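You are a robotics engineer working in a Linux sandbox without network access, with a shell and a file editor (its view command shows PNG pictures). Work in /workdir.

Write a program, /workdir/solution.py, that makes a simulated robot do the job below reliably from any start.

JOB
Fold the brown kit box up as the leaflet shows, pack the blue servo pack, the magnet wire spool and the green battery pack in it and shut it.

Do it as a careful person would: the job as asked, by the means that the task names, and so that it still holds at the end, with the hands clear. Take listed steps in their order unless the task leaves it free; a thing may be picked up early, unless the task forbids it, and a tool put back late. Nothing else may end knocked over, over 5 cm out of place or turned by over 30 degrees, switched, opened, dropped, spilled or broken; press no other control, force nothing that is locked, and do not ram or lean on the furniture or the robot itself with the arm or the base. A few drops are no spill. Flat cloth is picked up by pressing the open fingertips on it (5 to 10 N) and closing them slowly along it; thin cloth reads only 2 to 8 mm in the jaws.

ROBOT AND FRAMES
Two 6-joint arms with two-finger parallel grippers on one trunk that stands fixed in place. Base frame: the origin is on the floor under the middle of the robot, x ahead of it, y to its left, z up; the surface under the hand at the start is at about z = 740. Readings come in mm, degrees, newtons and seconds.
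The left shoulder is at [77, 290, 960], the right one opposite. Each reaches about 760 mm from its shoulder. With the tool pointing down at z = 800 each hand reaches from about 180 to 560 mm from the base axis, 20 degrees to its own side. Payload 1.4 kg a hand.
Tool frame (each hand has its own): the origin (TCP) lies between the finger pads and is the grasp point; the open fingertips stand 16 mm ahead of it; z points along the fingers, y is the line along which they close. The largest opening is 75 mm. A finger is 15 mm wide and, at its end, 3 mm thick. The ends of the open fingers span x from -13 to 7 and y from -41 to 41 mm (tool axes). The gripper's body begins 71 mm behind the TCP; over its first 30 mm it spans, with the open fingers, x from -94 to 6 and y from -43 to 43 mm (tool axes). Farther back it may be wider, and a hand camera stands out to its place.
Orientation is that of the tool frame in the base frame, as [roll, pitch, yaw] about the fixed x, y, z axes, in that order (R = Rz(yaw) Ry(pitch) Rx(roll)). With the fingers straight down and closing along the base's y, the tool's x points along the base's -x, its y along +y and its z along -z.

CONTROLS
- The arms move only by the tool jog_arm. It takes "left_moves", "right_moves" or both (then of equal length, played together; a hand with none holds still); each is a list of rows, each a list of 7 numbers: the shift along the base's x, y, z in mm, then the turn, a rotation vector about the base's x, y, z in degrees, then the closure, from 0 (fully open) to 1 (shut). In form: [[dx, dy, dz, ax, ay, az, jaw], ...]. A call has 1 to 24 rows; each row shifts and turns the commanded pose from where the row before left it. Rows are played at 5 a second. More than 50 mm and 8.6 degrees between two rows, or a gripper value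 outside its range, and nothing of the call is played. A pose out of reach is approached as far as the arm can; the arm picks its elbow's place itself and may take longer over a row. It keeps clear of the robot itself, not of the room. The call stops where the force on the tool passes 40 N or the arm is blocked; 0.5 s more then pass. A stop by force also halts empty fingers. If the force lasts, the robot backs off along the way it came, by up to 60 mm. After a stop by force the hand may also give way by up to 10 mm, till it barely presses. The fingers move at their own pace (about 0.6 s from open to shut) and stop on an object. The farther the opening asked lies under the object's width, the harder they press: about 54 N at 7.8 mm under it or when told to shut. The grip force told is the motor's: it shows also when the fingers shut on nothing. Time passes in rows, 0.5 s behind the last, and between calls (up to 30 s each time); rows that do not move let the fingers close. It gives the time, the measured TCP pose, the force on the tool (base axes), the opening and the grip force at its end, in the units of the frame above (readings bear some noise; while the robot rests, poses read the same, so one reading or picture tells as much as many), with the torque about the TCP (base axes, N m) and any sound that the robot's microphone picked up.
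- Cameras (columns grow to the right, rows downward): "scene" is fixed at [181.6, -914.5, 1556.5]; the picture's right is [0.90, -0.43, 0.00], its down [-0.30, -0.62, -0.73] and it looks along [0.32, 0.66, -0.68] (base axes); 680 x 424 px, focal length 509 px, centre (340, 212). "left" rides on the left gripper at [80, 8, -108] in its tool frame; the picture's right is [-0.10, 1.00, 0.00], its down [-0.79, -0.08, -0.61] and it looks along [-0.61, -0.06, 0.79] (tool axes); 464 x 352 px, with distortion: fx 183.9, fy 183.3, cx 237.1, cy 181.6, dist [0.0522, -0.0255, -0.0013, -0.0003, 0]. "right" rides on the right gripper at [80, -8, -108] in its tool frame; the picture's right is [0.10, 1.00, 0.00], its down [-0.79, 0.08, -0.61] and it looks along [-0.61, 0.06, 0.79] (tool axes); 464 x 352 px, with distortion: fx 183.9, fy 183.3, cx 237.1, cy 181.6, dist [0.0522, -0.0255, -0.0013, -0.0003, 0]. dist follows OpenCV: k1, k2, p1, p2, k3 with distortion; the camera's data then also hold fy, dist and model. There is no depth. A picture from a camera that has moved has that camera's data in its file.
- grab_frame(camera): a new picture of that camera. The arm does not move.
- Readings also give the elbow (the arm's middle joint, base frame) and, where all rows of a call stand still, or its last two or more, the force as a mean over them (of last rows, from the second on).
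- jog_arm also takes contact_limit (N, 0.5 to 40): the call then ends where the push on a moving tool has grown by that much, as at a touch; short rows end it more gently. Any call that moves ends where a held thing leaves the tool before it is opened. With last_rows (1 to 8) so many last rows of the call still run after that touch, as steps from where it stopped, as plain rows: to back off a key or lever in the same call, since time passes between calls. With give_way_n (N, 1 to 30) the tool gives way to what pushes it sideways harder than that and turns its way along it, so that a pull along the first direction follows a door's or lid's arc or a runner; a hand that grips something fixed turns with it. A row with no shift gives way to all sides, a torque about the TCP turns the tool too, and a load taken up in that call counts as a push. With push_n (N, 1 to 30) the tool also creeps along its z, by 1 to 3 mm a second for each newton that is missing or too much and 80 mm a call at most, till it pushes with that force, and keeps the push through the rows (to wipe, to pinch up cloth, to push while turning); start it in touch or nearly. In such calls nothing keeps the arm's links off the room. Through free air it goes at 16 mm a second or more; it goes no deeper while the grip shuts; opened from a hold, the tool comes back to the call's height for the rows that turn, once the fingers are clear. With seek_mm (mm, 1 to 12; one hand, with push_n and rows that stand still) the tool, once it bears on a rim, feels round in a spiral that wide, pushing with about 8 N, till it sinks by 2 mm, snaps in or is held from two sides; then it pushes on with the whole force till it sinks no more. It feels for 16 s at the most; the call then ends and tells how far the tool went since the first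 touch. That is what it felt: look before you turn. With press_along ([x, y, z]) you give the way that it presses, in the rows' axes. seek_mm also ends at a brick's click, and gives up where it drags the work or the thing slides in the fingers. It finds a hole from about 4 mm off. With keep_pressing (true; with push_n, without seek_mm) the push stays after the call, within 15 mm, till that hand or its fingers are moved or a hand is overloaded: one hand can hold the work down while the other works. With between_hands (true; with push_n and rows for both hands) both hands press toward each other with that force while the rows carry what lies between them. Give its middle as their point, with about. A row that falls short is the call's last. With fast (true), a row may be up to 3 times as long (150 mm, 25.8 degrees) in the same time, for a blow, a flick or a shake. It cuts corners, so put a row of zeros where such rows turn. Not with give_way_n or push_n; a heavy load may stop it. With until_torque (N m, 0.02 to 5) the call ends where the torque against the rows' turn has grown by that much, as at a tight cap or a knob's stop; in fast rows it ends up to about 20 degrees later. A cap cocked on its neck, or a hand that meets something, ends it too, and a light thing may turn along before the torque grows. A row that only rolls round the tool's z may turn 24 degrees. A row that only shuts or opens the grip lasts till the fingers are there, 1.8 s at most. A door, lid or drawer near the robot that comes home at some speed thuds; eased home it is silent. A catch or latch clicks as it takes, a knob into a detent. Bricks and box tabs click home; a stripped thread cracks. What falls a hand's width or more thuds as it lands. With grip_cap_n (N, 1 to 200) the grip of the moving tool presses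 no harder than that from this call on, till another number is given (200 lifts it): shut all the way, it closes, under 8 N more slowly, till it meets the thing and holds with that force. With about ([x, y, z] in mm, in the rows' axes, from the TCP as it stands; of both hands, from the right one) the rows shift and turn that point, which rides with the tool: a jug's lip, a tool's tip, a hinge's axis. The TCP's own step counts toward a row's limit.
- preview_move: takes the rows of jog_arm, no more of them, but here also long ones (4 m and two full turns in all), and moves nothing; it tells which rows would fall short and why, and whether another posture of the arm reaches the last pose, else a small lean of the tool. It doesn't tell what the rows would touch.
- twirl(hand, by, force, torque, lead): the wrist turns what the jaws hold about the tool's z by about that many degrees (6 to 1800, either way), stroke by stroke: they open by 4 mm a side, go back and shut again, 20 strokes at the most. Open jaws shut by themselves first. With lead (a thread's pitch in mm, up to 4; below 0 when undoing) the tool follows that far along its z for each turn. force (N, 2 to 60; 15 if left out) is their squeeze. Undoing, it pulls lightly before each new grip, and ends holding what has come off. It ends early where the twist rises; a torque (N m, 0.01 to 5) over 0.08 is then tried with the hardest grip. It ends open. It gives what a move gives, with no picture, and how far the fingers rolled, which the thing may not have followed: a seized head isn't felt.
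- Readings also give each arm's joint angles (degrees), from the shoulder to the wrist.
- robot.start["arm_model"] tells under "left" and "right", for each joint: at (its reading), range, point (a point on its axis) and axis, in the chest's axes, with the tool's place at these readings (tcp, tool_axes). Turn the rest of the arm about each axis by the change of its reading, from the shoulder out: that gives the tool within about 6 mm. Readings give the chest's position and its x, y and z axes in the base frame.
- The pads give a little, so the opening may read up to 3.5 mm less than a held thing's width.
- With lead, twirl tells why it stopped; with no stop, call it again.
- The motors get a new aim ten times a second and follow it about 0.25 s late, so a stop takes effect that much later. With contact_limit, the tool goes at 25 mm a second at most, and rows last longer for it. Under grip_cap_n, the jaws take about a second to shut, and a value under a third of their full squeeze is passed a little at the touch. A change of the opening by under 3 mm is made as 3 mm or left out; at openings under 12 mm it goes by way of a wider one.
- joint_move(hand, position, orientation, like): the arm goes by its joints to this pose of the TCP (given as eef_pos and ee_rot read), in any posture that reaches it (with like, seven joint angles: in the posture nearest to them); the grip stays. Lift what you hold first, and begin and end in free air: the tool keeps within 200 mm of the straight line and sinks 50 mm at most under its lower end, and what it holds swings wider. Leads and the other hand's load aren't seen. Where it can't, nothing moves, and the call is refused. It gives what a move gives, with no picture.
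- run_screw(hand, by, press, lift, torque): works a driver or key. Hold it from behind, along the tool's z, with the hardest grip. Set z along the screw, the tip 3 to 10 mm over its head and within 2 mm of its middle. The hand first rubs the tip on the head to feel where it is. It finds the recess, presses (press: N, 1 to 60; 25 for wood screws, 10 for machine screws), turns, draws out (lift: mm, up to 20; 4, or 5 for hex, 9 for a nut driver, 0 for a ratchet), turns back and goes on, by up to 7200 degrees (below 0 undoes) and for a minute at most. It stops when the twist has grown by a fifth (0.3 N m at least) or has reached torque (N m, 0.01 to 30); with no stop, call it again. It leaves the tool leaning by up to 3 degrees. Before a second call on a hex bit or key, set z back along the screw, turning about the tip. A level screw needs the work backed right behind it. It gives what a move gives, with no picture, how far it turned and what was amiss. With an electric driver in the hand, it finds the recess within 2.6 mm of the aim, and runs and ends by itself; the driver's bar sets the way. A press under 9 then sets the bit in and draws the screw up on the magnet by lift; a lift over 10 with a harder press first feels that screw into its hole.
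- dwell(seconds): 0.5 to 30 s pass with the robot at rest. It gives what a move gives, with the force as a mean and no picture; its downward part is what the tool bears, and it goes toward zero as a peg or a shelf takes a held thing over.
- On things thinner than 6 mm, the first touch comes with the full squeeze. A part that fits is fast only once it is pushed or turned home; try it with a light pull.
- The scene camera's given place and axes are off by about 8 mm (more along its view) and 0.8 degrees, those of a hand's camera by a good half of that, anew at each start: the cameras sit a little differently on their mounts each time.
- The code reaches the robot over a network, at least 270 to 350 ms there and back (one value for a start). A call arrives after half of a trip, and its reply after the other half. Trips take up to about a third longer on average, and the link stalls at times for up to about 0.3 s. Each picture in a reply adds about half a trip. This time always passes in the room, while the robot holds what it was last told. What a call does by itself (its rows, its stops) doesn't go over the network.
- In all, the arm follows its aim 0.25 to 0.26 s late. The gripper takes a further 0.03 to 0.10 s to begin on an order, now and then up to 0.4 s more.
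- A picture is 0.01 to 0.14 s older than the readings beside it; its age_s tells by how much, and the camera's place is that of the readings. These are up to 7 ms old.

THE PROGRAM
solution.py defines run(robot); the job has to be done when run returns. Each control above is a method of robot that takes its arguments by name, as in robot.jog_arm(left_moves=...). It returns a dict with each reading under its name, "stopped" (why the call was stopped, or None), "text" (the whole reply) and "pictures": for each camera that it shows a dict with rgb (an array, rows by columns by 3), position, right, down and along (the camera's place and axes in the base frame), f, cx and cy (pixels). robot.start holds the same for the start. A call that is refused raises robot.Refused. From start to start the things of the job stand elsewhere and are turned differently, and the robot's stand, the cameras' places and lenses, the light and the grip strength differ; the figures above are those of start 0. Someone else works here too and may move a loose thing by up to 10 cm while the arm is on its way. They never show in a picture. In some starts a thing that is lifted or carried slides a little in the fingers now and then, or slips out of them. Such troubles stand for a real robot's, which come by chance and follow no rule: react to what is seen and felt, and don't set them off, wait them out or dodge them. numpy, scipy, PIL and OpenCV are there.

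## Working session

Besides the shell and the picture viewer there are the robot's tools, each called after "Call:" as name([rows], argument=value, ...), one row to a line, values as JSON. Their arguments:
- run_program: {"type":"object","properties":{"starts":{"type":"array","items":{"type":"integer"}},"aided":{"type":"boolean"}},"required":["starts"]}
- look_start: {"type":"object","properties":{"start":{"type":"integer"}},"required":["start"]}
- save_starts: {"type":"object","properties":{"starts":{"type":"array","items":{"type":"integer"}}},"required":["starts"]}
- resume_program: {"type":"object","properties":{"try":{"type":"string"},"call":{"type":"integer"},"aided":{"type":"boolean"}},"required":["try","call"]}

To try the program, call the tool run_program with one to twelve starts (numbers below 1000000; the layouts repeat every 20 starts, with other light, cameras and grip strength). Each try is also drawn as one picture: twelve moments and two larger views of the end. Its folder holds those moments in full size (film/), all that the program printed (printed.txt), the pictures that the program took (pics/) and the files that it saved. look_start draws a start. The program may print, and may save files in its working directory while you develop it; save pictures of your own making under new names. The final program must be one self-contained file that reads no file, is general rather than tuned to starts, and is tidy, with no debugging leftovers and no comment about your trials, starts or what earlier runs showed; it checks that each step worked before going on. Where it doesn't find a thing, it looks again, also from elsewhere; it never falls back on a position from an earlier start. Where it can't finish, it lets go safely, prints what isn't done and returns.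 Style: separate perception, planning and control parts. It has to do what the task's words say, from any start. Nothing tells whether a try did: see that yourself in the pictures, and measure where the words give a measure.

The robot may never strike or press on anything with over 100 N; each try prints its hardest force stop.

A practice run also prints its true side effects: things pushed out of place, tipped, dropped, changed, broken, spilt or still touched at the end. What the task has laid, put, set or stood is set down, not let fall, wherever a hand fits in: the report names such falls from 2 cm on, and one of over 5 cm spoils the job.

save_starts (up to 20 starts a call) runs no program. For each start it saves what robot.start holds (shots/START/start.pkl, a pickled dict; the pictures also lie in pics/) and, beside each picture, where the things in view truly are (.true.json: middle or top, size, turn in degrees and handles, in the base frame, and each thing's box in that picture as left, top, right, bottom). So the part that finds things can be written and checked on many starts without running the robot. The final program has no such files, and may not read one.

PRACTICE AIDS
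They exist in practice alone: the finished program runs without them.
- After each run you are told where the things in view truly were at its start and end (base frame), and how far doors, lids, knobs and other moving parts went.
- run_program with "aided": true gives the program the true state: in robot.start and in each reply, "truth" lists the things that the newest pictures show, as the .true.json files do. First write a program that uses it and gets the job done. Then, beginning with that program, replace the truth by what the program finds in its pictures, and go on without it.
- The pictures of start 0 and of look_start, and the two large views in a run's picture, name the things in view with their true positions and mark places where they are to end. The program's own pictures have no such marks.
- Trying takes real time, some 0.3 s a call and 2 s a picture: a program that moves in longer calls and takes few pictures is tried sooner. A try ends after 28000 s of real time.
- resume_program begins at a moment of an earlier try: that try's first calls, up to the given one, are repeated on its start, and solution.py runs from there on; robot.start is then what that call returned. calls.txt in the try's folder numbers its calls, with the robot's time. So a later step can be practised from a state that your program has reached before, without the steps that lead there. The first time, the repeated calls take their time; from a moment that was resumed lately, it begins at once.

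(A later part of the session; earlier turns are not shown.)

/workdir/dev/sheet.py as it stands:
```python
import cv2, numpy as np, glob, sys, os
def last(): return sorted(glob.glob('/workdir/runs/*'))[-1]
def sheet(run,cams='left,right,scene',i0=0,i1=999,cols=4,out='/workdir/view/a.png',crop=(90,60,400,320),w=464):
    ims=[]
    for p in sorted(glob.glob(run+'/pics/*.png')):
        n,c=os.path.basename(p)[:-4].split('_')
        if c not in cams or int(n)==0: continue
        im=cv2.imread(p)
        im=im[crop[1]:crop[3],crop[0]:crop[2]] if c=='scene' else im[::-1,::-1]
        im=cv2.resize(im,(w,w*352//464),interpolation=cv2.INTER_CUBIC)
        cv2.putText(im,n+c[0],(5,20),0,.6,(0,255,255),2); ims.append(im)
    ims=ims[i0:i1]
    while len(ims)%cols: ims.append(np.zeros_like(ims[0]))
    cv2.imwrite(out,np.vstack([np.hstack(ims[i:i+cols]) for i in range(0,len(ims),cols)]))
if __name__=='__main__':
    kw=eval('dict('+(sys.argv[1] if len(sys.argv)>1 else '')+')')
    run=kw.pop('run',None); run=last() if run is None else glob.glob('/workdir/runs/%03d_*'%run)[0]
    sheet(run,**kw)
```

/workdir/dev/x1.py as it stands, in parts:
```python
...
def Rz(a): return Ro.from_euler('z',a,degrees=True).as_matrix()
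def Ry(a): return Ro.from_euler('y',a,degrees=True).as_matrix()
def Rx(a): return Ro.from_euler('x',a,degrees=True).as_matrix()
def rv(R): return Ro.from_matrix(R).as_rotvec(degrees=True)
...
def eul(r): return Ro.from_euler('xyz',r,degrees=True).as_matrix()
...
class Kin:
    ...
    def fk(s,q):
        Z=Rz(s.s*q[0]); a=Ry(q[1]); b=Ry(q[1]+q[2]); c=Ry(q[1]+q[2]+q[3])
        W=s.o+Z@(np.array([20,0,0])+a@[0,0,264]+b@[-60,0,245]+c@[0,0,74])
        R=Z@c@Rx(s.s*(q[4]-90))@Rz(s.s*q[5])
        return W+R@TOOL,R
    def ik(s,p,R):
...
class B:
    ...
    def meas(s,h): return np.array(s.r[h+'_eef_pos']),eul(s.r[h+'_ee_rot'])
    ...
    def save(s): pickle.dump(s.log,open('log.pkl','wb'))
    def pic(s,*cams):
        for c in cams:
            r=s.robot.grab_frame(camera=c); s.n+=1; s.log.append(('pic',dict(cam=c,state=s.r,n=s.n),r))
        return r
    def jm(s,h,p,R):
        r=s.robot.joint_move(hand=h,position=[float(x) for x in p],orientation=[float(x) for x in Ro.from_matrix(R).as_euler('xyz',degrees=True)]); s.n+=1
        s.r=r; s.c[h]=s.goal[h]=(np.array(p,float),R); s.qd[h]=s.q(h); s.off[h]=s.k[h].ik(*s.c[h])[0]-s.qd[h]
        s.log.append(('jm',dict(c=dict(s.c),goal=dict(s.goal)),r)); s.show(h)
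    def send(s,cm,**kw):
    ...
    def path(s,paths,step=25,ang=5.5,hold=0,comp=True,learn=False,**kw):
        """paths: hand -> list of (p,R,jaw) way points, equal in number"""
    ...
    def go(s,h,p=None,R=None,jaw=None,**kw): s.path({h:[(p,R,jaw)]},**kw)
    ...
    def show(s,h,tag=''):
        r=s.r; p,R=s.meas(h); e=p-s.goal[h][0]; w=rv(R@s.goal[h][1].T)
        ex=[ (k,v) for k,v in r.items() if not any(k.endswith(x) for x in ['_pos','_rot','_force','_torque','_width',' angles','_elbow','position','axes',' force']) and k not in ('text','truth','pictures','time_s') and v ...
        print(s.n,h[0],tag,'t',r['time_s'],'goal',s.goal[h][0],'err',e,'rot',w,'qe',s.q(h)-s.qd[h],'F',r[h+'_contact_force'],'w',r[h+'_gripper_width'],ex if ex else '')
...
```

Call:
run_program(starts=[15], aided=true)

```text
start 15: the program ran to its end; ended at 69 s after 43 calls; force stops 0; side effects: kit box is still touched; picture: runs/007_start15/film.png
truly, at the start (base frame, mm): brown kit box middle [370.0, 62.0, 741.0], turned -179.0 degrees; blue servo pack middle [599.0, 108.0, 752.0], turned 80.0 degrees; brown kit box inside top [370.0, 60.0, 743.0], turned -179.0 degrees; magnet wire spool middle [598.0, -19.0, 751.0], turned 16.0 degrees; green battery pack middle [564.0, -115.0, 751.0], turned -117.0 degrees; brown kit box right lid wing middle [276.0, -137.0, 741.0], turned to 0.0 degrees (shut 90.0, open 0.0); brown kit box right front ear middle [259.0, 160.0, 741.0], turned to -0.0 degrees (shut 90.0, open 0.0); brown kit box front wall middle [368.0, 161.0, 741.0], turned to -0.0 degrees (shut 90.0, open 0.0); brown kit box lid middle [374.0, -132.0, 741.0], turned to 0.0 degrees (shut 90.0, open 0.0); brown kit box wall top middle [367.0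, 189.0, 741.0], turned to -0.0 degrees (shut 90.0, open 0.0); brown kit box right side middle [261.0, 59.0, 741.0], turned to -0.0 degrees (shut 90.0, open 0.0); brown kit box right back ear middle [264.0, -39.0, 741.0], turned to 0.0 degrees (shut 90.0, open 0.0); brown kit box inner wall middle [367.0, 216.0, 741.0], turned to 0.0 degrees (shut 90.0, open 0.0); brown kit box back wall middle [372.0, -38.0, 741.0], turned to -0.0 degrees (shut 90.0, open 0.0); brown kit box lid flap middle [376.0, -221.0, 741.0], turned to 0.0 degrees (shut 90.0, open 0.0); brown kit box left lid wing middle [472.0, -133.0, 741.0], turned to 0.0 degrees (shut 90.0, open 0.0)
truly, at the end (base frame, mm): brown kit box middle [376.0, 70.0, 741.0], turned -179.0 degrees; blue servo pack middle [599.0, 108.0, 752.0], turned 80.0 degrees; brown kit box inside top [376.0, 68.0, 743.0], turned -179.0 degrees; magnet wire spool middle [598.0, -19.0, 751.0], turned 16.0 degrees; green battery pack middle [564.0, -115.0, 751.0], turned -117.0 degrees; brown kit box right side middle [268.0, 68.0, 742.0], turned to 0.0 degrees (shut 90.0, open 0.0); brown kit box back wall middle [378.0, -29.0, 741.0], turned to 0.1 degrees (shut 90.0, open 0.0); brown kit box left side middle [485.0, 72.0, 742.0], turned to 0.1 degrees (shut 90.0, open 0.0); brown kit box left back ear middle [486.0, -27.0, 742.0], turned to 0.1 degrees (shut 90.0, open 0.0); brown kit box right front ear middle [266.0, 169.0, 742.0], turned to 0.0 degrees (shut 90.0, open 0.0); brown kit box front wall middle [374.0, 169.0, 742.0], turned to 0.0 degrees (shut 90.0, open 0.0); brown kit box right back ear middle [269.0, -31.0, 742.0], turned to 0.1 degrees (shut 90.0, open 0.0); brown kit box wall top middle [374.0, 197.0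, 742.0], turned to -0.0 degrees (shut 90.0, open 0.0); brown kit box lid middle [380.0, -123.0, 742.0], turned to -0.1 degrees (shut 90.0, open 0.0); brown kit box left front ear middle [483.0, 173.0, 742.0], turned to -0.0 degrees (shut 90.0, open 0.0); brown kit box left lid wing middle [478.0, -124.0, 742.0], turned to 0.0 degrees (shut 90.0, open 0.0)
truly, parts that move: brown kit box right lid wing turns from 90 (shut) to 0 (open) degrees: 0 at the start, 0 to 0 on the way, 0 at the end; brown kit box right front ear turns from 90 (shut) to 0 (open) degrees: -0 at the start, -0 to -0 on the way, 0 at the end; brown kit box front wall turns from 90 (shut) to 0 (open) degrees: -0 at the start, -0 to 0.1 on the way, 0 at the end; brown kit box lid turns from 90 (shut) to 0 (open) degrees: 0 at the start, -0.1 to 0 on the way, -0.1 at the end; brown kit box wall top turns from 90 (shut) to 0 (open) degrees: -0 at the start, -0 to -0 on the way, -0 at the end; brown kit box right side turns from 90 (shut) to 0 (open) degrees: -0 at the start, -0 to -0 on the way, 0 at the end; brown kit box right back ear turns from 90 (shut) to 0 (open) degrees: 0 at the start, 0 to 0.1 on the way, 0.1 at the end; brown kit box inner wall turns from 90 (shut) to 0 (open) degrees: 0 at the start, 0 to 0 on the way, -0 at the end
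0, 66.0, 741.0] [0.0, -0.0, 0.1]
7 222 736 tip [220.   91.5 742.6] [-1.5, 0.9, 10.2] [373.0, 66.0, 741.0] [0.0, -0.0, 0.1]
8 248 742.6 tip [237.6  94.4 742.9] [-2.8, 2.6, 2.3] [374.0, 67.0, 741.0] [-0.0, 0.0, 0.1]
10 248 753.6 tip [245.1  86.8 753.7] [-0.2, -0.4, -3.1] [375.0, 68.0, 741.0] [0.0, 0.0, 0.1]
11 249 759.4 tip [245.7  86.7 761.1] [-0.8, -0.2, -2.8] [375.0, 68.0, 741.0] [0.0, 0.0, 0.1]
12 251 765.6 tip [247.   86.4 767.2] [0.5, 0.0, -1.8] [375.0, 68.0, 741.0] [0.0, 0.0, 0.1]
13 254 771.4 tip [251.7  86.5 772.4] [-0.8, 0.0, -2.7] [375.0, 68.0, 741.0] [0.0, 0.0, 0.1]
14 259 776.5 tip [255.8  87.  777.5] [-0.3, -0.4, -2.7] [375.0, 68.0, 741.0] [0.0, 0.0, 0.1]
16 268 773.9 tip [265.  89. 774.] [-3.3, 3.1, 1.7] [375.0, 69.0, 741.0] [0.0, 0.0, 0.1]
17 255 761.1 tip [255.9  88.8 763.1] [1.4, 0.8, 1.9] [375.0, 69.0, 741.0] [0.0, 0.0, 0.1]
18 251 749.7 tip [250.4  90.  750.8] [0.2, 0.1, 1.4] [375.0, 69.0, 741.0] [0.0, 0.0, 0.1]
20 261 768.3 tip [260.2  90.6 770.2] [-0.6, -0.2, -2.1] [375.0, 69.0, 741.0] [0.0, 0.0, 0.1]
21 274 776.5 tip [273.3  89.5 778.1] [-1.3, -0.4, -2.6] [375.0, 69.0, 741.0] [0.0, 0.0, 0.1]
22 286 778.6 tip [286.2  90.3 779.6] [-1.9, 2.7, 0.6] [375.0, 69.0, 741.0] [0.0, 0.0, 0.1]
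24 274 776.5 tip [275.6  88.5 777.8] [2.3, -2.0, -1.4] [376.0, 69.0, 741.0] [0.0, 0.0, 0.1]
25 261 768.3 tip [261.6  89.8 769.5] [1.7, -1.1, 0.0] [376.0, 69.0, 741.0] [0.0, 0.0, 0.1]
26 253 755.6 tip [252.8  90.9 756.7] [0.6, 0.3, 2.4] [376.0, 69.0, 741.0] [0.0, 0.0, 0.1]
29 253 755.6 tip [252.8  90.4 756.2] [-0.2, -0.1, 1.8] [376.0, 69.0, 741.0] [0.0, 0.0, 0.1]
30 259 770.5 tip [258.   89.6 770.2] [-0.7, 0.0, -2.6] [376.0, 69.0, 741.0] [0.0, 0.0, 0.1]
31 273 779.3 tip [272.9  88.8 781. ] [-0.8, -0.1, -1.8] [376.0, 69.0, 741.0] [0.0, 0.0, 0.1]
32 286 781.6 tip [285.5  90.8 783. ] [-2.4, 3.2, 0.3] [376.0, 70.0, 741.0] [0.0, 0.0, 0.1]
33 298 779.3 tip [299.1  88.8 780.3] [-2.5, 2.9, 1.1] [376.0, 70.0, 741.0] [0.0, 0.0, 0.1]
34 307 774.7 tip [307.8  90.1 775.4] [-3.4, 2.6, 2.1] [376.0, 70.0, 741.0] [0.0, 0.0, 0.1]
36 292 781.0 tip [291.5  89.6 780.7] [3.4, -3.0, -1.4] [376.0, 70.0, 741.0] [0.0, 0.0, 0.1]
37 279 781.0 tip [277.4  92.3 780.9] [2.1, -3.5, -1.7] [376.0, 70.0, 741.0] [0.0, 0.0, 0.1]
38 266 776.5 tip [267.6  89.2 777.3] [3.3, -2.3, -1.3] [376.0, 70.0, 741.0] [0.0, 0.0, 0.1]
39 253 762.6 tip [252.8  89.  764.2] [1.5, 1.6, 1.8] [376.0, 70.0, 741.0] [0.0, 0.0, 0.1]
42 253 762.6 tip [252.8  88.8 763.8] [0.8, 0.4, 2.0] [376.0, 70.0, 741.0] [0.0, 0.0, 0.1]
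```

```bash
cd /workdir && python3 dev/sheet.py; cat $(ls -d runs/* | tail -1)/printed.txt | cut -c1-200 | head -30
```

```text
1 l  t 1.1 goal [310. 240. 920.] err [-2.9 -0.8 -1.2] rot [0.4 1.9 1.9] qe [0. 0. 0. 0. 0. 0.] F [4.3, -1.2, 0.1] w 75.0 
2 r  t 2.3 goal [330. -60. 900.] err [-9.1 -5.5 -1.4] rot [-0.6  1.8  1.2] qe [0. 0. 0. 0. 0. 0.] F [-3.7, -2.4, -1.4] w 75.0 
   up [0.2 1.3 0.7 0.9 0.5 0.5] dn [-0.3 -1.2 -1.1 -0.8 -0.7 -0.5]
3 r  t 5.0 goal [420.  20. 780.] err [-1.6 -1.1 -1.2] rot [-0.3 -0.   0. ] qe [ 0.1 -0.1  0.5 -0.1  0.2 -0.1] F [-4.4, -2.1, 0.9] w 0.0 
4 r  t 7.2 goal [420.  20. 735.] err [-1.7  2.4 22.6] rot [2.8 1.2 0.6] qe [-0.7 -2.8  0.3  1.9 -3.2  0. ] F [-4.6, -6.1, 13.9] w 0.0 
[[-0.   0.9  0.3]
 [ 1.   0.   0. ]
 [-0.   0.3 -0.9]]
5 222 800 tip [220.7  91.3 798.4] [0.1, 0.0, 2.7] [373.0, 66.0, 741.0] [0.0, -0.0, 0.1]
6 222 755 tip [219.7  92.2 752. ] [0.9, 0.1, 2.0] [373.0, 66.0, 741.0] [0.0, -0.0, 0.1]
7 222 736 tip [220.   91.5 742.6] [-1.5, 0.9, 10.2] [373.0, 66.0, 741.0] [0.0, -0.0, 0.1]
8 248 742.6 tip [237.6  94.4 742.9] [-2.8, 2.6, 2.3] [374.0, 67.0, 741.0] [-0.0, 0.0, 0.1]
10 248 753.6 tip [245.1  86.8 753.7] [-0.2, -0.4, -3.1] [375.0, 68.0, 741.0] [0.0, 0.0, 0.1]
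11 249 759.4 tip [245.7  86.7 761.1] [-0.8, -0.2, -2.8] [375.0, 68.0, 741.0] [0.0, 0.0, 0.1]
12 251 765.6 tip [247.   86.4 767.2] [0.5, 0.0, -1.8] [375.0, 68.0, 741.0] [0.0, 0.0, 0.1]
13 254 771.4 tip [251.7  86.5 772.4] [-0.8, 0.0, -2.7] [375.0, 68.0, 741.0] [0.0, 0.0, 0.1]
14 259 776.5 tip [255.8  87.  777.5] [-0.3, -0.4, -2.7] [375.0, 68.0, 741.0] [0.0, 0.0, 0.1]
16 268 773.9 tip [265.  89. 774.] [-3.3, 3.1, 1.7] [375.0, 69.0, 741.0] [0.0, 0.0, 0.1]
17 255 761.1 tip [255.9  88.8 763.1] [1.4, 0.8, 1.9] [375.0, 69.0, 741.0] [0.0, 0.0, 0.1]
18 251 749.7 tip [250.4  90.  750.8] [0.2, 0.1, 1.4] [375.0, 69.0, 741.0] [0.0, 0.0, 0.1]
20 261 768.3 tip [260.2  90.6 770.2] [-0.6, -0.2, -2.1] [375.0, 69.0, 741.0] [0.0, 0.0, 0.1]
21 274 776.5 tip [273.3  89.5 778.1] [-1.3, -0.4, -2.6] [375.0, 69.0, 741.0] [0.0, 0.0, 0.1]
22 286 778.6 tip [286.2  90.3 779.6] [-1.9, 2.7, 0.6] [375.0, 69.0, 741.0] [0.0, 0.0, 0.1]
24 274 776.5 tip [275.6  88.5 777.8] [2.3, -2.0, -1.4] [376.0, 69.0, 741.0] [0.0, 0.0, 0.1]
25 261 768.3 tip [261.6  89.8 769.5] [1.7, -1.1, 0.0] [376.0, 69.0, 741.0] [0.0, 0.0, 0.1]
26 253 755.6 tip [252.8  90.9 756.7] [0.6, 0.3, 2.4] [376.0, 69.0, 741.0] [0.0, 0.0, 0.1]
29 253 755.6 tip [252.8  90.4 756.2] [-0.2, -0.1, 1.8] [376.0, 69.0, 741.0] [0.0, 0.0, 0.1]
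30 259 770.5 tip [258.   89.6 770.2] [-0.7, 0.0, -2.6] [376.0, 69.0, 741.0] [0.0, 0.0, 0.1]
31 273 779.3 tip [272.9  88.8 781. ] [-0.8, -0.1, -1.8] [376.0, 69.0, 741.0] [0.0, 0.0, 0.1]
32 286 781.6 tip [285.5  90.8 783. ] [-2.4, 3.2, 0.3] [376.0, 70.0, 741.0] [0.0, 0.0, 0.1]
```

View /workdir/view/a.png

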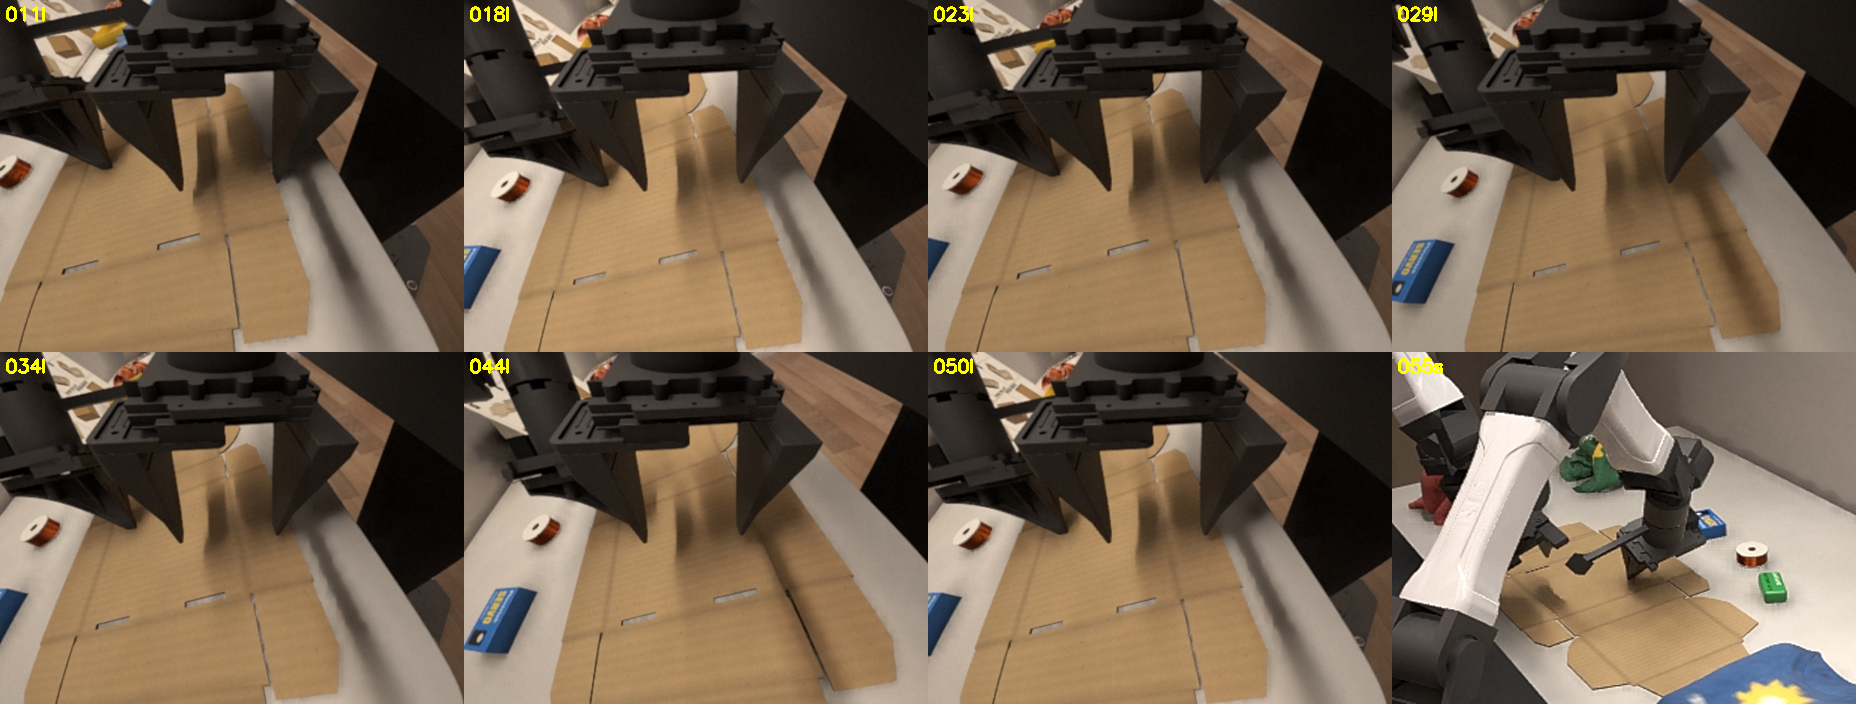

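```bash
cd /workdir && cat > dev/kfit.py <<'E'
import sys,glob; sys.path.insert(0,'/workdir/dev')
from x1 import *
np.set_printoptions(precision=2,suppress=True,linewidth=200)
def jac(k,q):
    p,R=k.fk(q); Jm=np.zeros((6,6))
    for i in range(6):
        p2,R2=k.fk(q+np.eye(6)[i]*.01); Jm[:,i]=np.r_[(p2-p)/1000,np.radians(rv(R2@R.T))]/np.radians(.01)
    return Jm
import cv2
im=np.full((800,1800,3),255,np.uint8)
for hi,h in enumerate(H):
  X=[];Y=[];Q=[]
  for run in [4,6,7]:
    L=pickle.load(open(glob.glob('/workdir/runs/%03d_*'%run)[0]+'/log.pkl','rb'))
    k=Kin(h)
    for n,a,r in L[3:]:
        if n!='jog': continue
        q=k.ik(np.array(r[h+'_eef_pos']),eul(r[h+'_ee_rot']))[0]; qc=k.ik(*a['c'][h])[0]
        X.append(qc-q); Y.append(-jac(k,q).T@np.r_[r[h+'_contact_force'],r[h+'_ft_torque']]); Q.append(run)
  X=np.array(X);Y=np.array(Y)
  for i in range(6):
    c=np.polyfit(np.radians(X[:,i]),Y[:,i],1); print(h,i,c,np.std(Y[:,i]-np.polyval(c,np.radians(X[:,i]))))
    cv2.line(im,(300*i+150,400*hi),(300*i+150,400*hi+400),(0,0,0));cv2.line(im,(300*i,400*hi+200),(300*i+300,400*hi+200),(0,0,0))
    for x,y,q in zip(X[:,i],Y[:,i],Q): cv2.circle(im,(int(300*i+150+x*25),int(400*hi+200-y*(35 if i<3 else 90))),2,{4:(255,0,0),6:(0,160,0),7:(0,0,255)}[q],-1)
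cv2.imwrite('/workdir/view/b.png',im)
E
python3 dev/kfit.py
```

```text
left 0 [72.9  -0.03] 0.38440058363949303
left 1 [15.63  0.22] 0.6777126896094493
left 2 [65.38  0.14] 0.4801343644839667
left 3 [-0.74  0.05] 0.5468853001640198
left 4 [15.22 -0.03] 0.2614193287785223
left 5 [8.77 0.02] 0.07895385985107836
right 0 [71.04 -0.12] 0.2733405597100407
right 1 [100.68  -2.04] 0.4387150946487653
right 2 [68.48  0.27] 0.29264939665814793
right 3 [ 5.92 -0.52] 0.19086034618955747
right 4 [6.28 0.36] 0.10336334523406467
right 5 [ 9.46 -0.03] 0.03533162037883154
```

View /workdir/view/b.png

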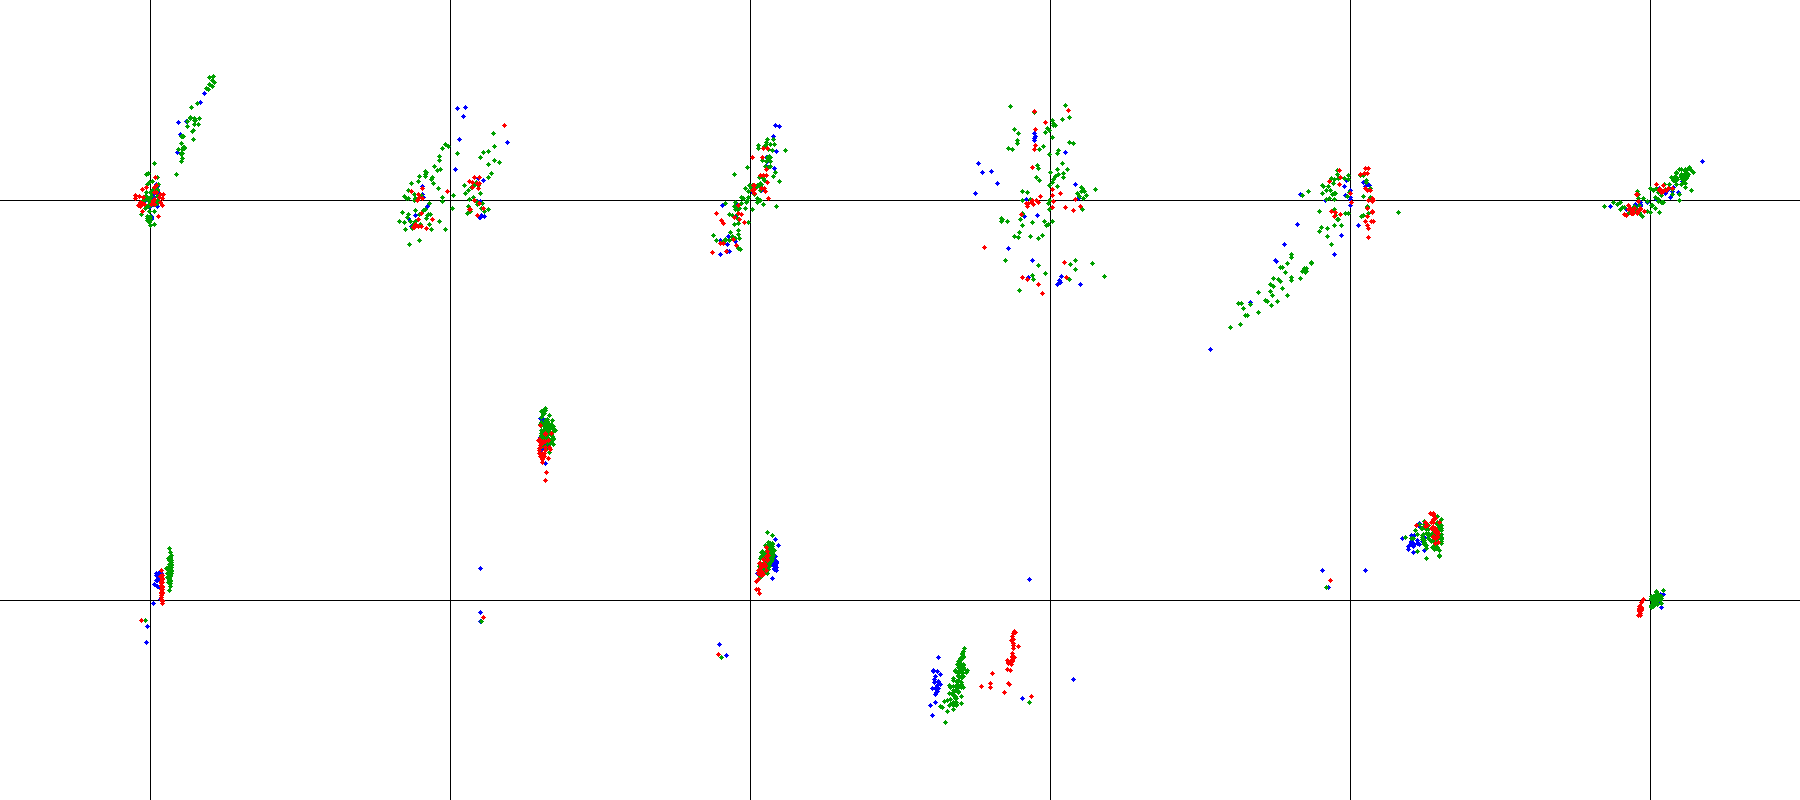

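```bash
cd /workdir && cat > solution.py <<'E'
import sys; sys.path.insert(0,'/workdir/dev')
from x1 import *
def run(robot):
    b=B(robot)
    try:
        b.jm('left',[310,240,920],D)
        b.jm('right',[330,-260,900],D)
        b.verbose=False
        h='left'; k=b.k[h]
        b.go(h,[470,255,790],D,1,learn=True); b.go(h,[470,255,750],step=8)
        q0=b.q(h)
        def jac(q):
            p,R=k.fk(q); return np.array([(k.fk(q+np.eye(6)[i]*.01)[0]-p)/1000/np.radians(.01) for i in range(6)]).T
        J=jac(q0); KP=np.array([80,80,80,15,15,10.])
        prev=np.zeros(3)
        for F in [(0,0,-8),(0,0,-16),(0,0,-24),(5,0,-24),(10,0,-24),(0,0,-24),(-5,0,-24),(-10,0,-24),(0,0,-24),(0,5,-24),(0,10,-24),(0,0,-24),(0,-5,-24),(0,-10,-24),(0,0,-24),(0,0,-10),(0,0,0)]:
            F=np.array(F,float)
            b.send({h:[(*k.fk(q0+np.degrees(J.T@(prev+(F-prev)*t)/KP)),1) for t in [.25,.5,.75,1,1,1,1,1,1]]}); prev=F
            q=b.q(h); lag=k.ik(*b.c[h])[0]-q; Fm=np.array(b.r['left_mean force'])
            print(F,Fm,b.r['left_ft_torque'],'dq',q-q0,'lag',lag,'tau*10',-10*J.T@Fm,b.meas(h)[0])
        b.qd[h]=b.q(h); b.goal[h]=b.meas(h)
        b.go(h,[400,250,900],D)
        rng=np.random.default_rng(1)
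        for h,sg in (('left',1),('right',-1)):
            n=0
            while n<14:
                p=np.array([rng.uniform(260,480),sg*rng.uniform(-80,160)+30,rng.uniform(790,900)])
                R=Ry(rng.uniform(-35,10))@Rx(-sg*rng.uniform(-10,40))@Rz(-sg*rng.uniform(-40,120))@D
                q,ok=b.k[h].ik(p,R)
                if not ok or np.abs(q[5])>110: continue
                n+=1
                b.go(h,p,R,n%2,learn=True,step=35,ang=7); b.show(h); b.pic(h)
            b.go(h,[330,sg*300,920],D)
        b.pic('scene')
    finally: b.save()
E
```

```text
(no output)
```

Call:
run_program(starts=[15], aided=true)

```text
start 15: the program crashed; ended at 58 s after 25 calls; force stops 0; side effects: none; picture: runs/008_start15/film.png
truly, at the start (base frame, mm): brown kit box middle [370.0, 62.0, 741.0], turned -179.0 degrees; blue servo pack middle [599.0, 108.0, 752.0], turned 80.0 degrees; brown kit box inside top [370.0, 60.0, 743.0], turned -179.0 degrees; magnet wire spool middle [598.0, -19.0, 751.0], turned 16.0 degrees; green battery pack middle [564.0, -115.0, 751.0], turned -117.0 degrees; brown kit box right lid wing middle [276.0, -137.0, 741.0], turned to 0.0 degrees (shut 90.0, open 0.0); brown kit box right front ear middle [259.0, 160.0, 741.0], turned to -0.0 degrees (shut 90.0, open 0.0); brown kit box front wall middle [368.0, 161.0, 741.0], turned to -0.0 degrees (shut 90.0, open 0.0); brown kit box lid middle [374.0, -132.0, 741.0], turned to 0.0 degrees (shut 90.0, open 0.0); brown kit box wall top middle [367.0, 189.0, 741.0], turned to -0.0 degrees (shut 90.0, open 0.0); brown kit box right side middle [261.0, 59.0, 741.0], turned to -0.0 degrees (shut 90.0, open 0.0); brown kit box right back ear middle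 [264.0, -39.0, 741.0], turned to 0.0 degrees (shut 90.0, open 0.0); brown kit box inner wall middle [367.0, 216.0, 741.0], turned to 0.0 degrees (shut 90.0, open 0.0); brown kit box back wall middle [372.0, -38.0, 741.0], turned to -0.0 degrees (shut 90.0, open 0.0); brown kit box lid flap middle [376.0, -221.0, 741.0], turned to 0.0 degrees (shut 90.0, open 0.0); brown kit box left lid wing middle [472.0, -133.0, 741.0], turned to 0.0 degrees (shut 90.0, open 0.0)
truly, at the end (base frame, mm): brown kit box middle [370.0, 62.0, 741.0], turned -179.0 degrees; blue servo pack middle [599.0, 108.0, 752.0], turned 80.0 degrees; brown kit box inside top [370.0, 60.0, 743.0], turned -179.0 degrees; magnet wire spool middle [598.0, -19.0, 751.0], turned 16.0 degrees; green battery pack middle [564.0, -115.0, 751.0], turned -117.0 degrees; brown kit box wall top middle [367.0, 189.0, 741.0], turned to -0.0 degrees (shut 90.0, open 0.0); brown kit box front wall middle [368.0, 161.0, 741.0], turned to -0.0 degrees (shut 90.0, open 0.0); brown kit box inner wall middle [367.0, 216.0, 741.0], turned to 0.0 degrees (shut 90.0, open 0.0); brown kit box left front ear middle [476.0, 164.0, 741.0], turned to -0.0 degrees (shut 90.0, open 0.0); brown kit box right front ear middle [259.0, 160.0, 741.0], turned to -0.0 degrees (shut 90.0, open 0.0); folded blue t-shirt middle [396.0, -350.0, 771.0], turned -89.0 degrees; brown kit box lid flap middle [376.0, -221.0, 741.0], turned to 0.0 degrees (shut 90.0, open 0.0); brown kit box left side middle [479.0, 64.0, 741.0], turned to -0.0 degrees (shut 90.0, open 0.0); brown kit box right side middle [261.0, 59.0, 741.0], turned to -0.0 degrees (shut 90.0, open 0.0); folded blue t-shirt middle [399.0, -346.0, 750.0], turned -91.0 degrees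; brown kit box right lid wing middle [276.0, -137.0, 741.0], turned to 0.0 degrees (shut 90.0, open 0.0)
truly, parts that move: brown kit box right lid wing turns from 90 (shut) to 0 (open) degrees: 0 at the start, 0 to 0 on the way, 0 at the end; brown kit box right front ear turns from 90 (shut) to 0 (open) degrees: -0 at the start, -0 to -0 on the way, -0 at the end; brown kit box front wall turns from 90 (shut) to 0 (open) degrees: -0 at the start, -0 to -0 on the way, -0 at the end; brown kit box lid turns from 90 (shut) to 0 (open) degrees: 0 at the start, 0 to 0 on the way, 0 at the end; brown kit box wall top turns from 90 (shut) to 0 (open) degrees: -0 at the start, -0 to -0 on the way, -0 at the end; brown kit box right side turns from 90 (shut) to 0 (open) degrees: -0 at the start, -0 to -0 on the way, -0 at the end; brown kit box right back ear turns from 90 (shut) to 0 (open) degrees: 0 at the start, 0 to 0 on the way, 0 at the end; brown kit box inner wall turns from 90 (shut) to 0 (open) degrees: 0 at the start, 0 to 0 on the way, 0 at the end
10. -24.] [ 1.4 -7.7 21.1] [-0.03, -0.08, 0.02] dq [-0.5  0.4  0.  -0.1 -0.  -0.3] lag [-2.5  6.5  3.3 -3.1  6.7 -2.2] tau*10 [-30.9  87.5  45.3  -4.2  13.3  -3.3] [470.1 258.2 752.2]
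[  0.   0. -24.] [ 3.2 -0.1 22.1] [0.0, -0.14, 0.0] dq [ 0.1  0.4 -0.  -0.1 -0.4 -0. ] lag [-0.1  6.4  3.1 -4.   0.8  0.1] tau*10 [ 1.1 93.5 50.8 -2.2  0.5 -0. ] [469.8 253.2 752.3]
[  0.  -5. -24.] [-0.1  3.4 21.7] [-0.01, -0.19, -0.05] dq [ 0.3  0.2  0.2 -0.3 -0.6  0.1] lag [ 1.1  6.5  2.7 -4.3 -2.2  1.2] tau*10 [ 14.   84.5  37.  -10.8  -4.8   1.5] [469.5 250.6 752.4]
[  0. -10. -24.] [-0.2  7.5 21.3] [0.06, -0.14, -0.01] dq [ 0.7  0.4 -0.1 -0.1 -0.2  0.4] lag [ 2.3  6.3  2.9 -4.9 -5.7  2.2] tau*10 [ 30.7  82.   34.7 -11.8 -11.5   3.3] [469.8 248.9 752.6]
[  0.   0. -24.] [-1.   0.1 21.4] [0.01, -0.19, 0.01] dq [ 0.2  0.5 -0.1 -0.   0.3  0.2] lag [-0.2  6.3  3.2 -4.1  0.1 -0.2] tau*10 [ -0.   82.   34.4 -12.1   0.8   0.1] [469.8 253.6 752. ]
[  0.   0. -10.] [ 0.2 -0.  10.3] [0.01, -0.07, -0.03] dq [ 0.1  0.1 -0.1  0.1  0.2  0.2] lag [-0.1  2.7  1.4 -1.8 -0.  -0.2] tau*10 [-0.1 41.  19.1 -4.1  0.4 -0. ] [470.6 254.1 754.3]
[0. 0. 0.] [-1.3 -0.3  0.9] [-0.01, -0.03, 0.03] dq [ 0.1 -0.  -0.2  0.3  0.2  0.2] lag [-0.1  0.   0.2 -0.3 -0.2 -0.2] tau*10 [-1.8  1.  -2.8 -3.3  0.7 -0.1] [470.6 254.  755.7]
23 l  t 57.2 goal [372.6 178.1 805.9] err [-1.8 -0.3 -3.3] rot [ 0.2  0.4 -0.2] qe [ 0.2  0.5  0.1 -0.1  0.1 -0. ] F [-1.4, 0.1, 0.9] w 0.0 
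Traceback (most recent call last):
  File "solution.py", line 32, in run
    b.go(h,p,R,n%2,learn=True,step=35,ang=7); b.show(h); b.pic(h)
    ~~~~^^^^^^^^^^^^^^^^^^^^^^^^^^^^^^^^^^^^
  File "/workdir/dev/x1.py", line 100, in go
    def go(s,h,p=None,R=None,jaw=None,**kw): s.path({h:[(p,R,jaw)]},**kw)
                                             ~~~~~~^^^^^^^^^^^^^^^^^^^^^^
  File "/workdir/dev/x1.py", line 89, in path
    s.send(cm,**kw)
    ~~~~~~^^^^^^^^^
  File "/workdir/dev/x1.py", line 61, in send
    s.r=s.robot.jog_arm(**mv,**kw); s.n+=1
        ~~~~~~~~~~~~~~~^^^^^^^^^^^
Refused: row 1 steps farther than a row can; nothing moved
```

```bash
cd /workdir && python3 dev/sheet.py "cols=6,w=310"; cat $(ls -d runs/* | tail -1)/printed.txt | cut -c1-220 | head -24
```

```text
1 l  t 1.1 goal [310. 240. 920.] err [-3.  -0.7 -0.6] rot [0.4 1.8 1.9] qe [0. 0. 0. 0. 0. 0.] F [4.2, -1.0, 0.2] w 75.0 
2 r  t 2.4 goal [ 330. -260.  900.] err [-4.7 -0.1 -2.5] rot [-0.4  2.5 -2.5] qe [0. 0. 0. 0. 0. 0.] F [4.1, 0.8, 0.2] w 75.0 
[ 0.  0. -8.] [ 3.2 -0.5  7.9] [0.01, -0.02, 0.02] dq [ 0.   0.   0.  -0.1 -0.1  0. ] lag [-0.   2.2  1.  -1.3  0.2 -0. ] tau*10 [-0.7 37.7 25.6  4.2  0.6 -0.2] [470.7 254.1 754.6]
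[  0.   0. -16.] [-0.3  0.  14.4] [-0.01, -0.13, 0.01] dq [ 0.1  0.1  0.1 -0.2 -0.   0. ] lag [-0.1  4.4  1.9 -2.6  0.2  0. ] tau*10 [-0.1 56.1 24.5 -7.2  0.6  0. ] [470.1 254.  753.3]
[  0.   0. -24.] [ 0.7 -0.1 21.1] [-0.01, -0.12, 0.01] dq [ 0.1  0.3  0.1 -0.2 -0.  -0. ] lag [-0.1  6.4  3.  -3.9  0.4  0. ] tau*10 [-0.3 84.5 40.3 -7.6  0.9 -0. ] [469.9 254.1 752.2]
[  5.   0. -24.] [-3.8  0.3 20.2] [-0.01, -0.12, -0.02] dq [-0.   0.2  0.1 -0.4  0.  -0. ] lag [-0.1  5.8  1.7 -8.2  0.7  0. ] tau*10 [ -0.3  71.4  22.1 -18.3   0.8   0.2] [471.1 254.9 752.7]
[ 10.   0. -24.] [-8.5  0.4 18.9] [0.01, -0.12, -0.01] dq [-0.   0.2  0.1 -0.6  0.   0.1] lag [ -0.3   5.1   0.4 -12.7   1.   -0. ] tau*10 [ -2.3  57.    3.2 -29.    1.5   0.2] [472.  254.9 752.9]
[  0.   0. -24.] [ 1.1 -0.2 21.6] [0.03, -0.14, -0.05] dq [ 0.1  0.3  0.1 -0.2 -0.   0. ] lag [-0.1  6.4  3.  -3.9  0.4  0. ] tau*10 [-0.3 87.3 42.6 -6.9  1.  -0.1] [469.9 254.  752.1]
[ -5.   0. -24.] [ 4.1 -0.1 22.7] [0.02, -0.21, 0.0] dq [ 0.1  0.3  0.5  0.1 -0.1  0. ] lag [ 0.   7.2  3.9  0.4  0.1 -0. ] tau*10 [ 1.4 97.5 54.9 -0.4  0.4 -0. ] [466.2 254.  751.2]
[-10.   0. -24.] [ 6.8 -0.3 23.1] [0.0, -0.27, -0.01] dq [ 0.3  0.5  0.3  0.6 -0.1 -0. ] lag [ 0.1  7.7  5.3  4.5 -0.1  0.1] tau*10 [  1.7 105.   65.7   6.    0.3  -0.1] [464.3 253.1 750.9]
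[  0.   0. -24.] [-1.   0.1 21.4] [0.02, -0.18, 0.0] dq [ 0.1  0.3  0.1 -0.2 -0.   0. ] lag [-0.1  6.4  3.  -3.9  0.4 -0. ] tau*10 [  0.1  81.9  34.5 -11.9   0.8   0.1] [469.9 253.8 752. ]
[  0.   5. -24.] [ 0.6 -3.9 21.7] [0.0, -0.12, 0.03] dq [-0.2  0.3  0.1 -0.2  0.2 -0.1] lag [-1.3  6.5  3.1 -3.4  3.3 -1.2] tau*10 [-15.9  87.3  42.1  -7.4   7.2  -1.7] [470.  256.6 751.9]
[  0.  10. -24.] [ 1.4 -7.7 21.1] [-0.03, -0.08, 0.02] dq [-0.5  0.4  0.  -0.1 -0.  -0.3] lag [-2.5  6.5  3.3 -3.1  6.7 -2.2] tau*10 [-30.9  87.5  45.3  -4.2  13.3  -3.3] [470.1 258.2 752.2]
[  0.   0. -24.] [ 3.2 -0.1 22.1] [0.0, -0.14, 0.0] dq [ 0.1  0.4 -0.  -0.1 -0.4 -0. ] lag [-0.1  6.4  3.1 -4.   0.8  0.1] tau*10 [ 1.1 93.5 50.8 -2.2  0.5 -0. ] [469.8 253.2 752.3]
[  0.  -5. -24.] [-0.1  3.4 21.7] [-0.01, -0.19, -0.05] dq [ 0.3  0.2  0.2 -0.3 -0.6  0.1] lag [ 1.1  6.5  2.7 -4.3 -2.2  1.2] tau*10 [ 14.   84.5  37.  -10.8  -4.8   1.5] [469.5 250.6 752.4]
[  0. -10. -24.] [-0.2  7.5 21.3] [0.06, -0.14, -0.01] dq [ 0.7  0.4 -0.1 -0.1 -0.2  0.4] lag [ 2.3  6.3  2.9 -4.9 -5.7  2.2] tau*10 [ 30.7  82.   34.7 -11.8 -11.5   3.3] [469.8 248.9 752.6]
[  0.   0. -24.] [-1.   0.1 21.4] [0.01, -0.19, 0.01] dq [ 0.2  0.5 -0.1 -0.   0.3  0.2] lag [-0.2  6.3  3.2 -4.1  0.1 -0.2] tau*10 [ -0.   82.   34.4 -12.1   0.8   0.1] [469.8 253.6 752. ]
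[  0.   0. -10.] [ 0.2 -0.  10.3] [0.01, -0.07, -0.03] dq [ 0.1  0.1 -0.1  0.1  0.2  0.2] lag [-0.1  2.7  1.4 -1.8 -0.  -0.2] tau*10 [-0.1 41.  19.1 -4.1  0.4 -0. ] [470.6 254.1 754.3]
[0. 0. 0.] [-1.3 -0.3  0.9] [-0.01, -0.03, 0.03] dq [ 0.1 -0.  -0.2  0.3  0.2  0.2] lag [-0.1  0.   0.2 -0.3 -0.2 -0.2] tau*10 [-1.8  1.  -2.8 -3.3  0.7 -0.1] [470.6 254.  755.7]
23 l  t 57.2 goal [372.6 178.1 805.9] err [-1.8 -0.3 -3.3] rot [ 0.2  0.4 -0.2] qe [ 0.2  0.5  0.1 -0.1  0.1 -0. ] F [-1.4, 0.1, 0.9] w 0.0 
Traceback (most recent call last):
```

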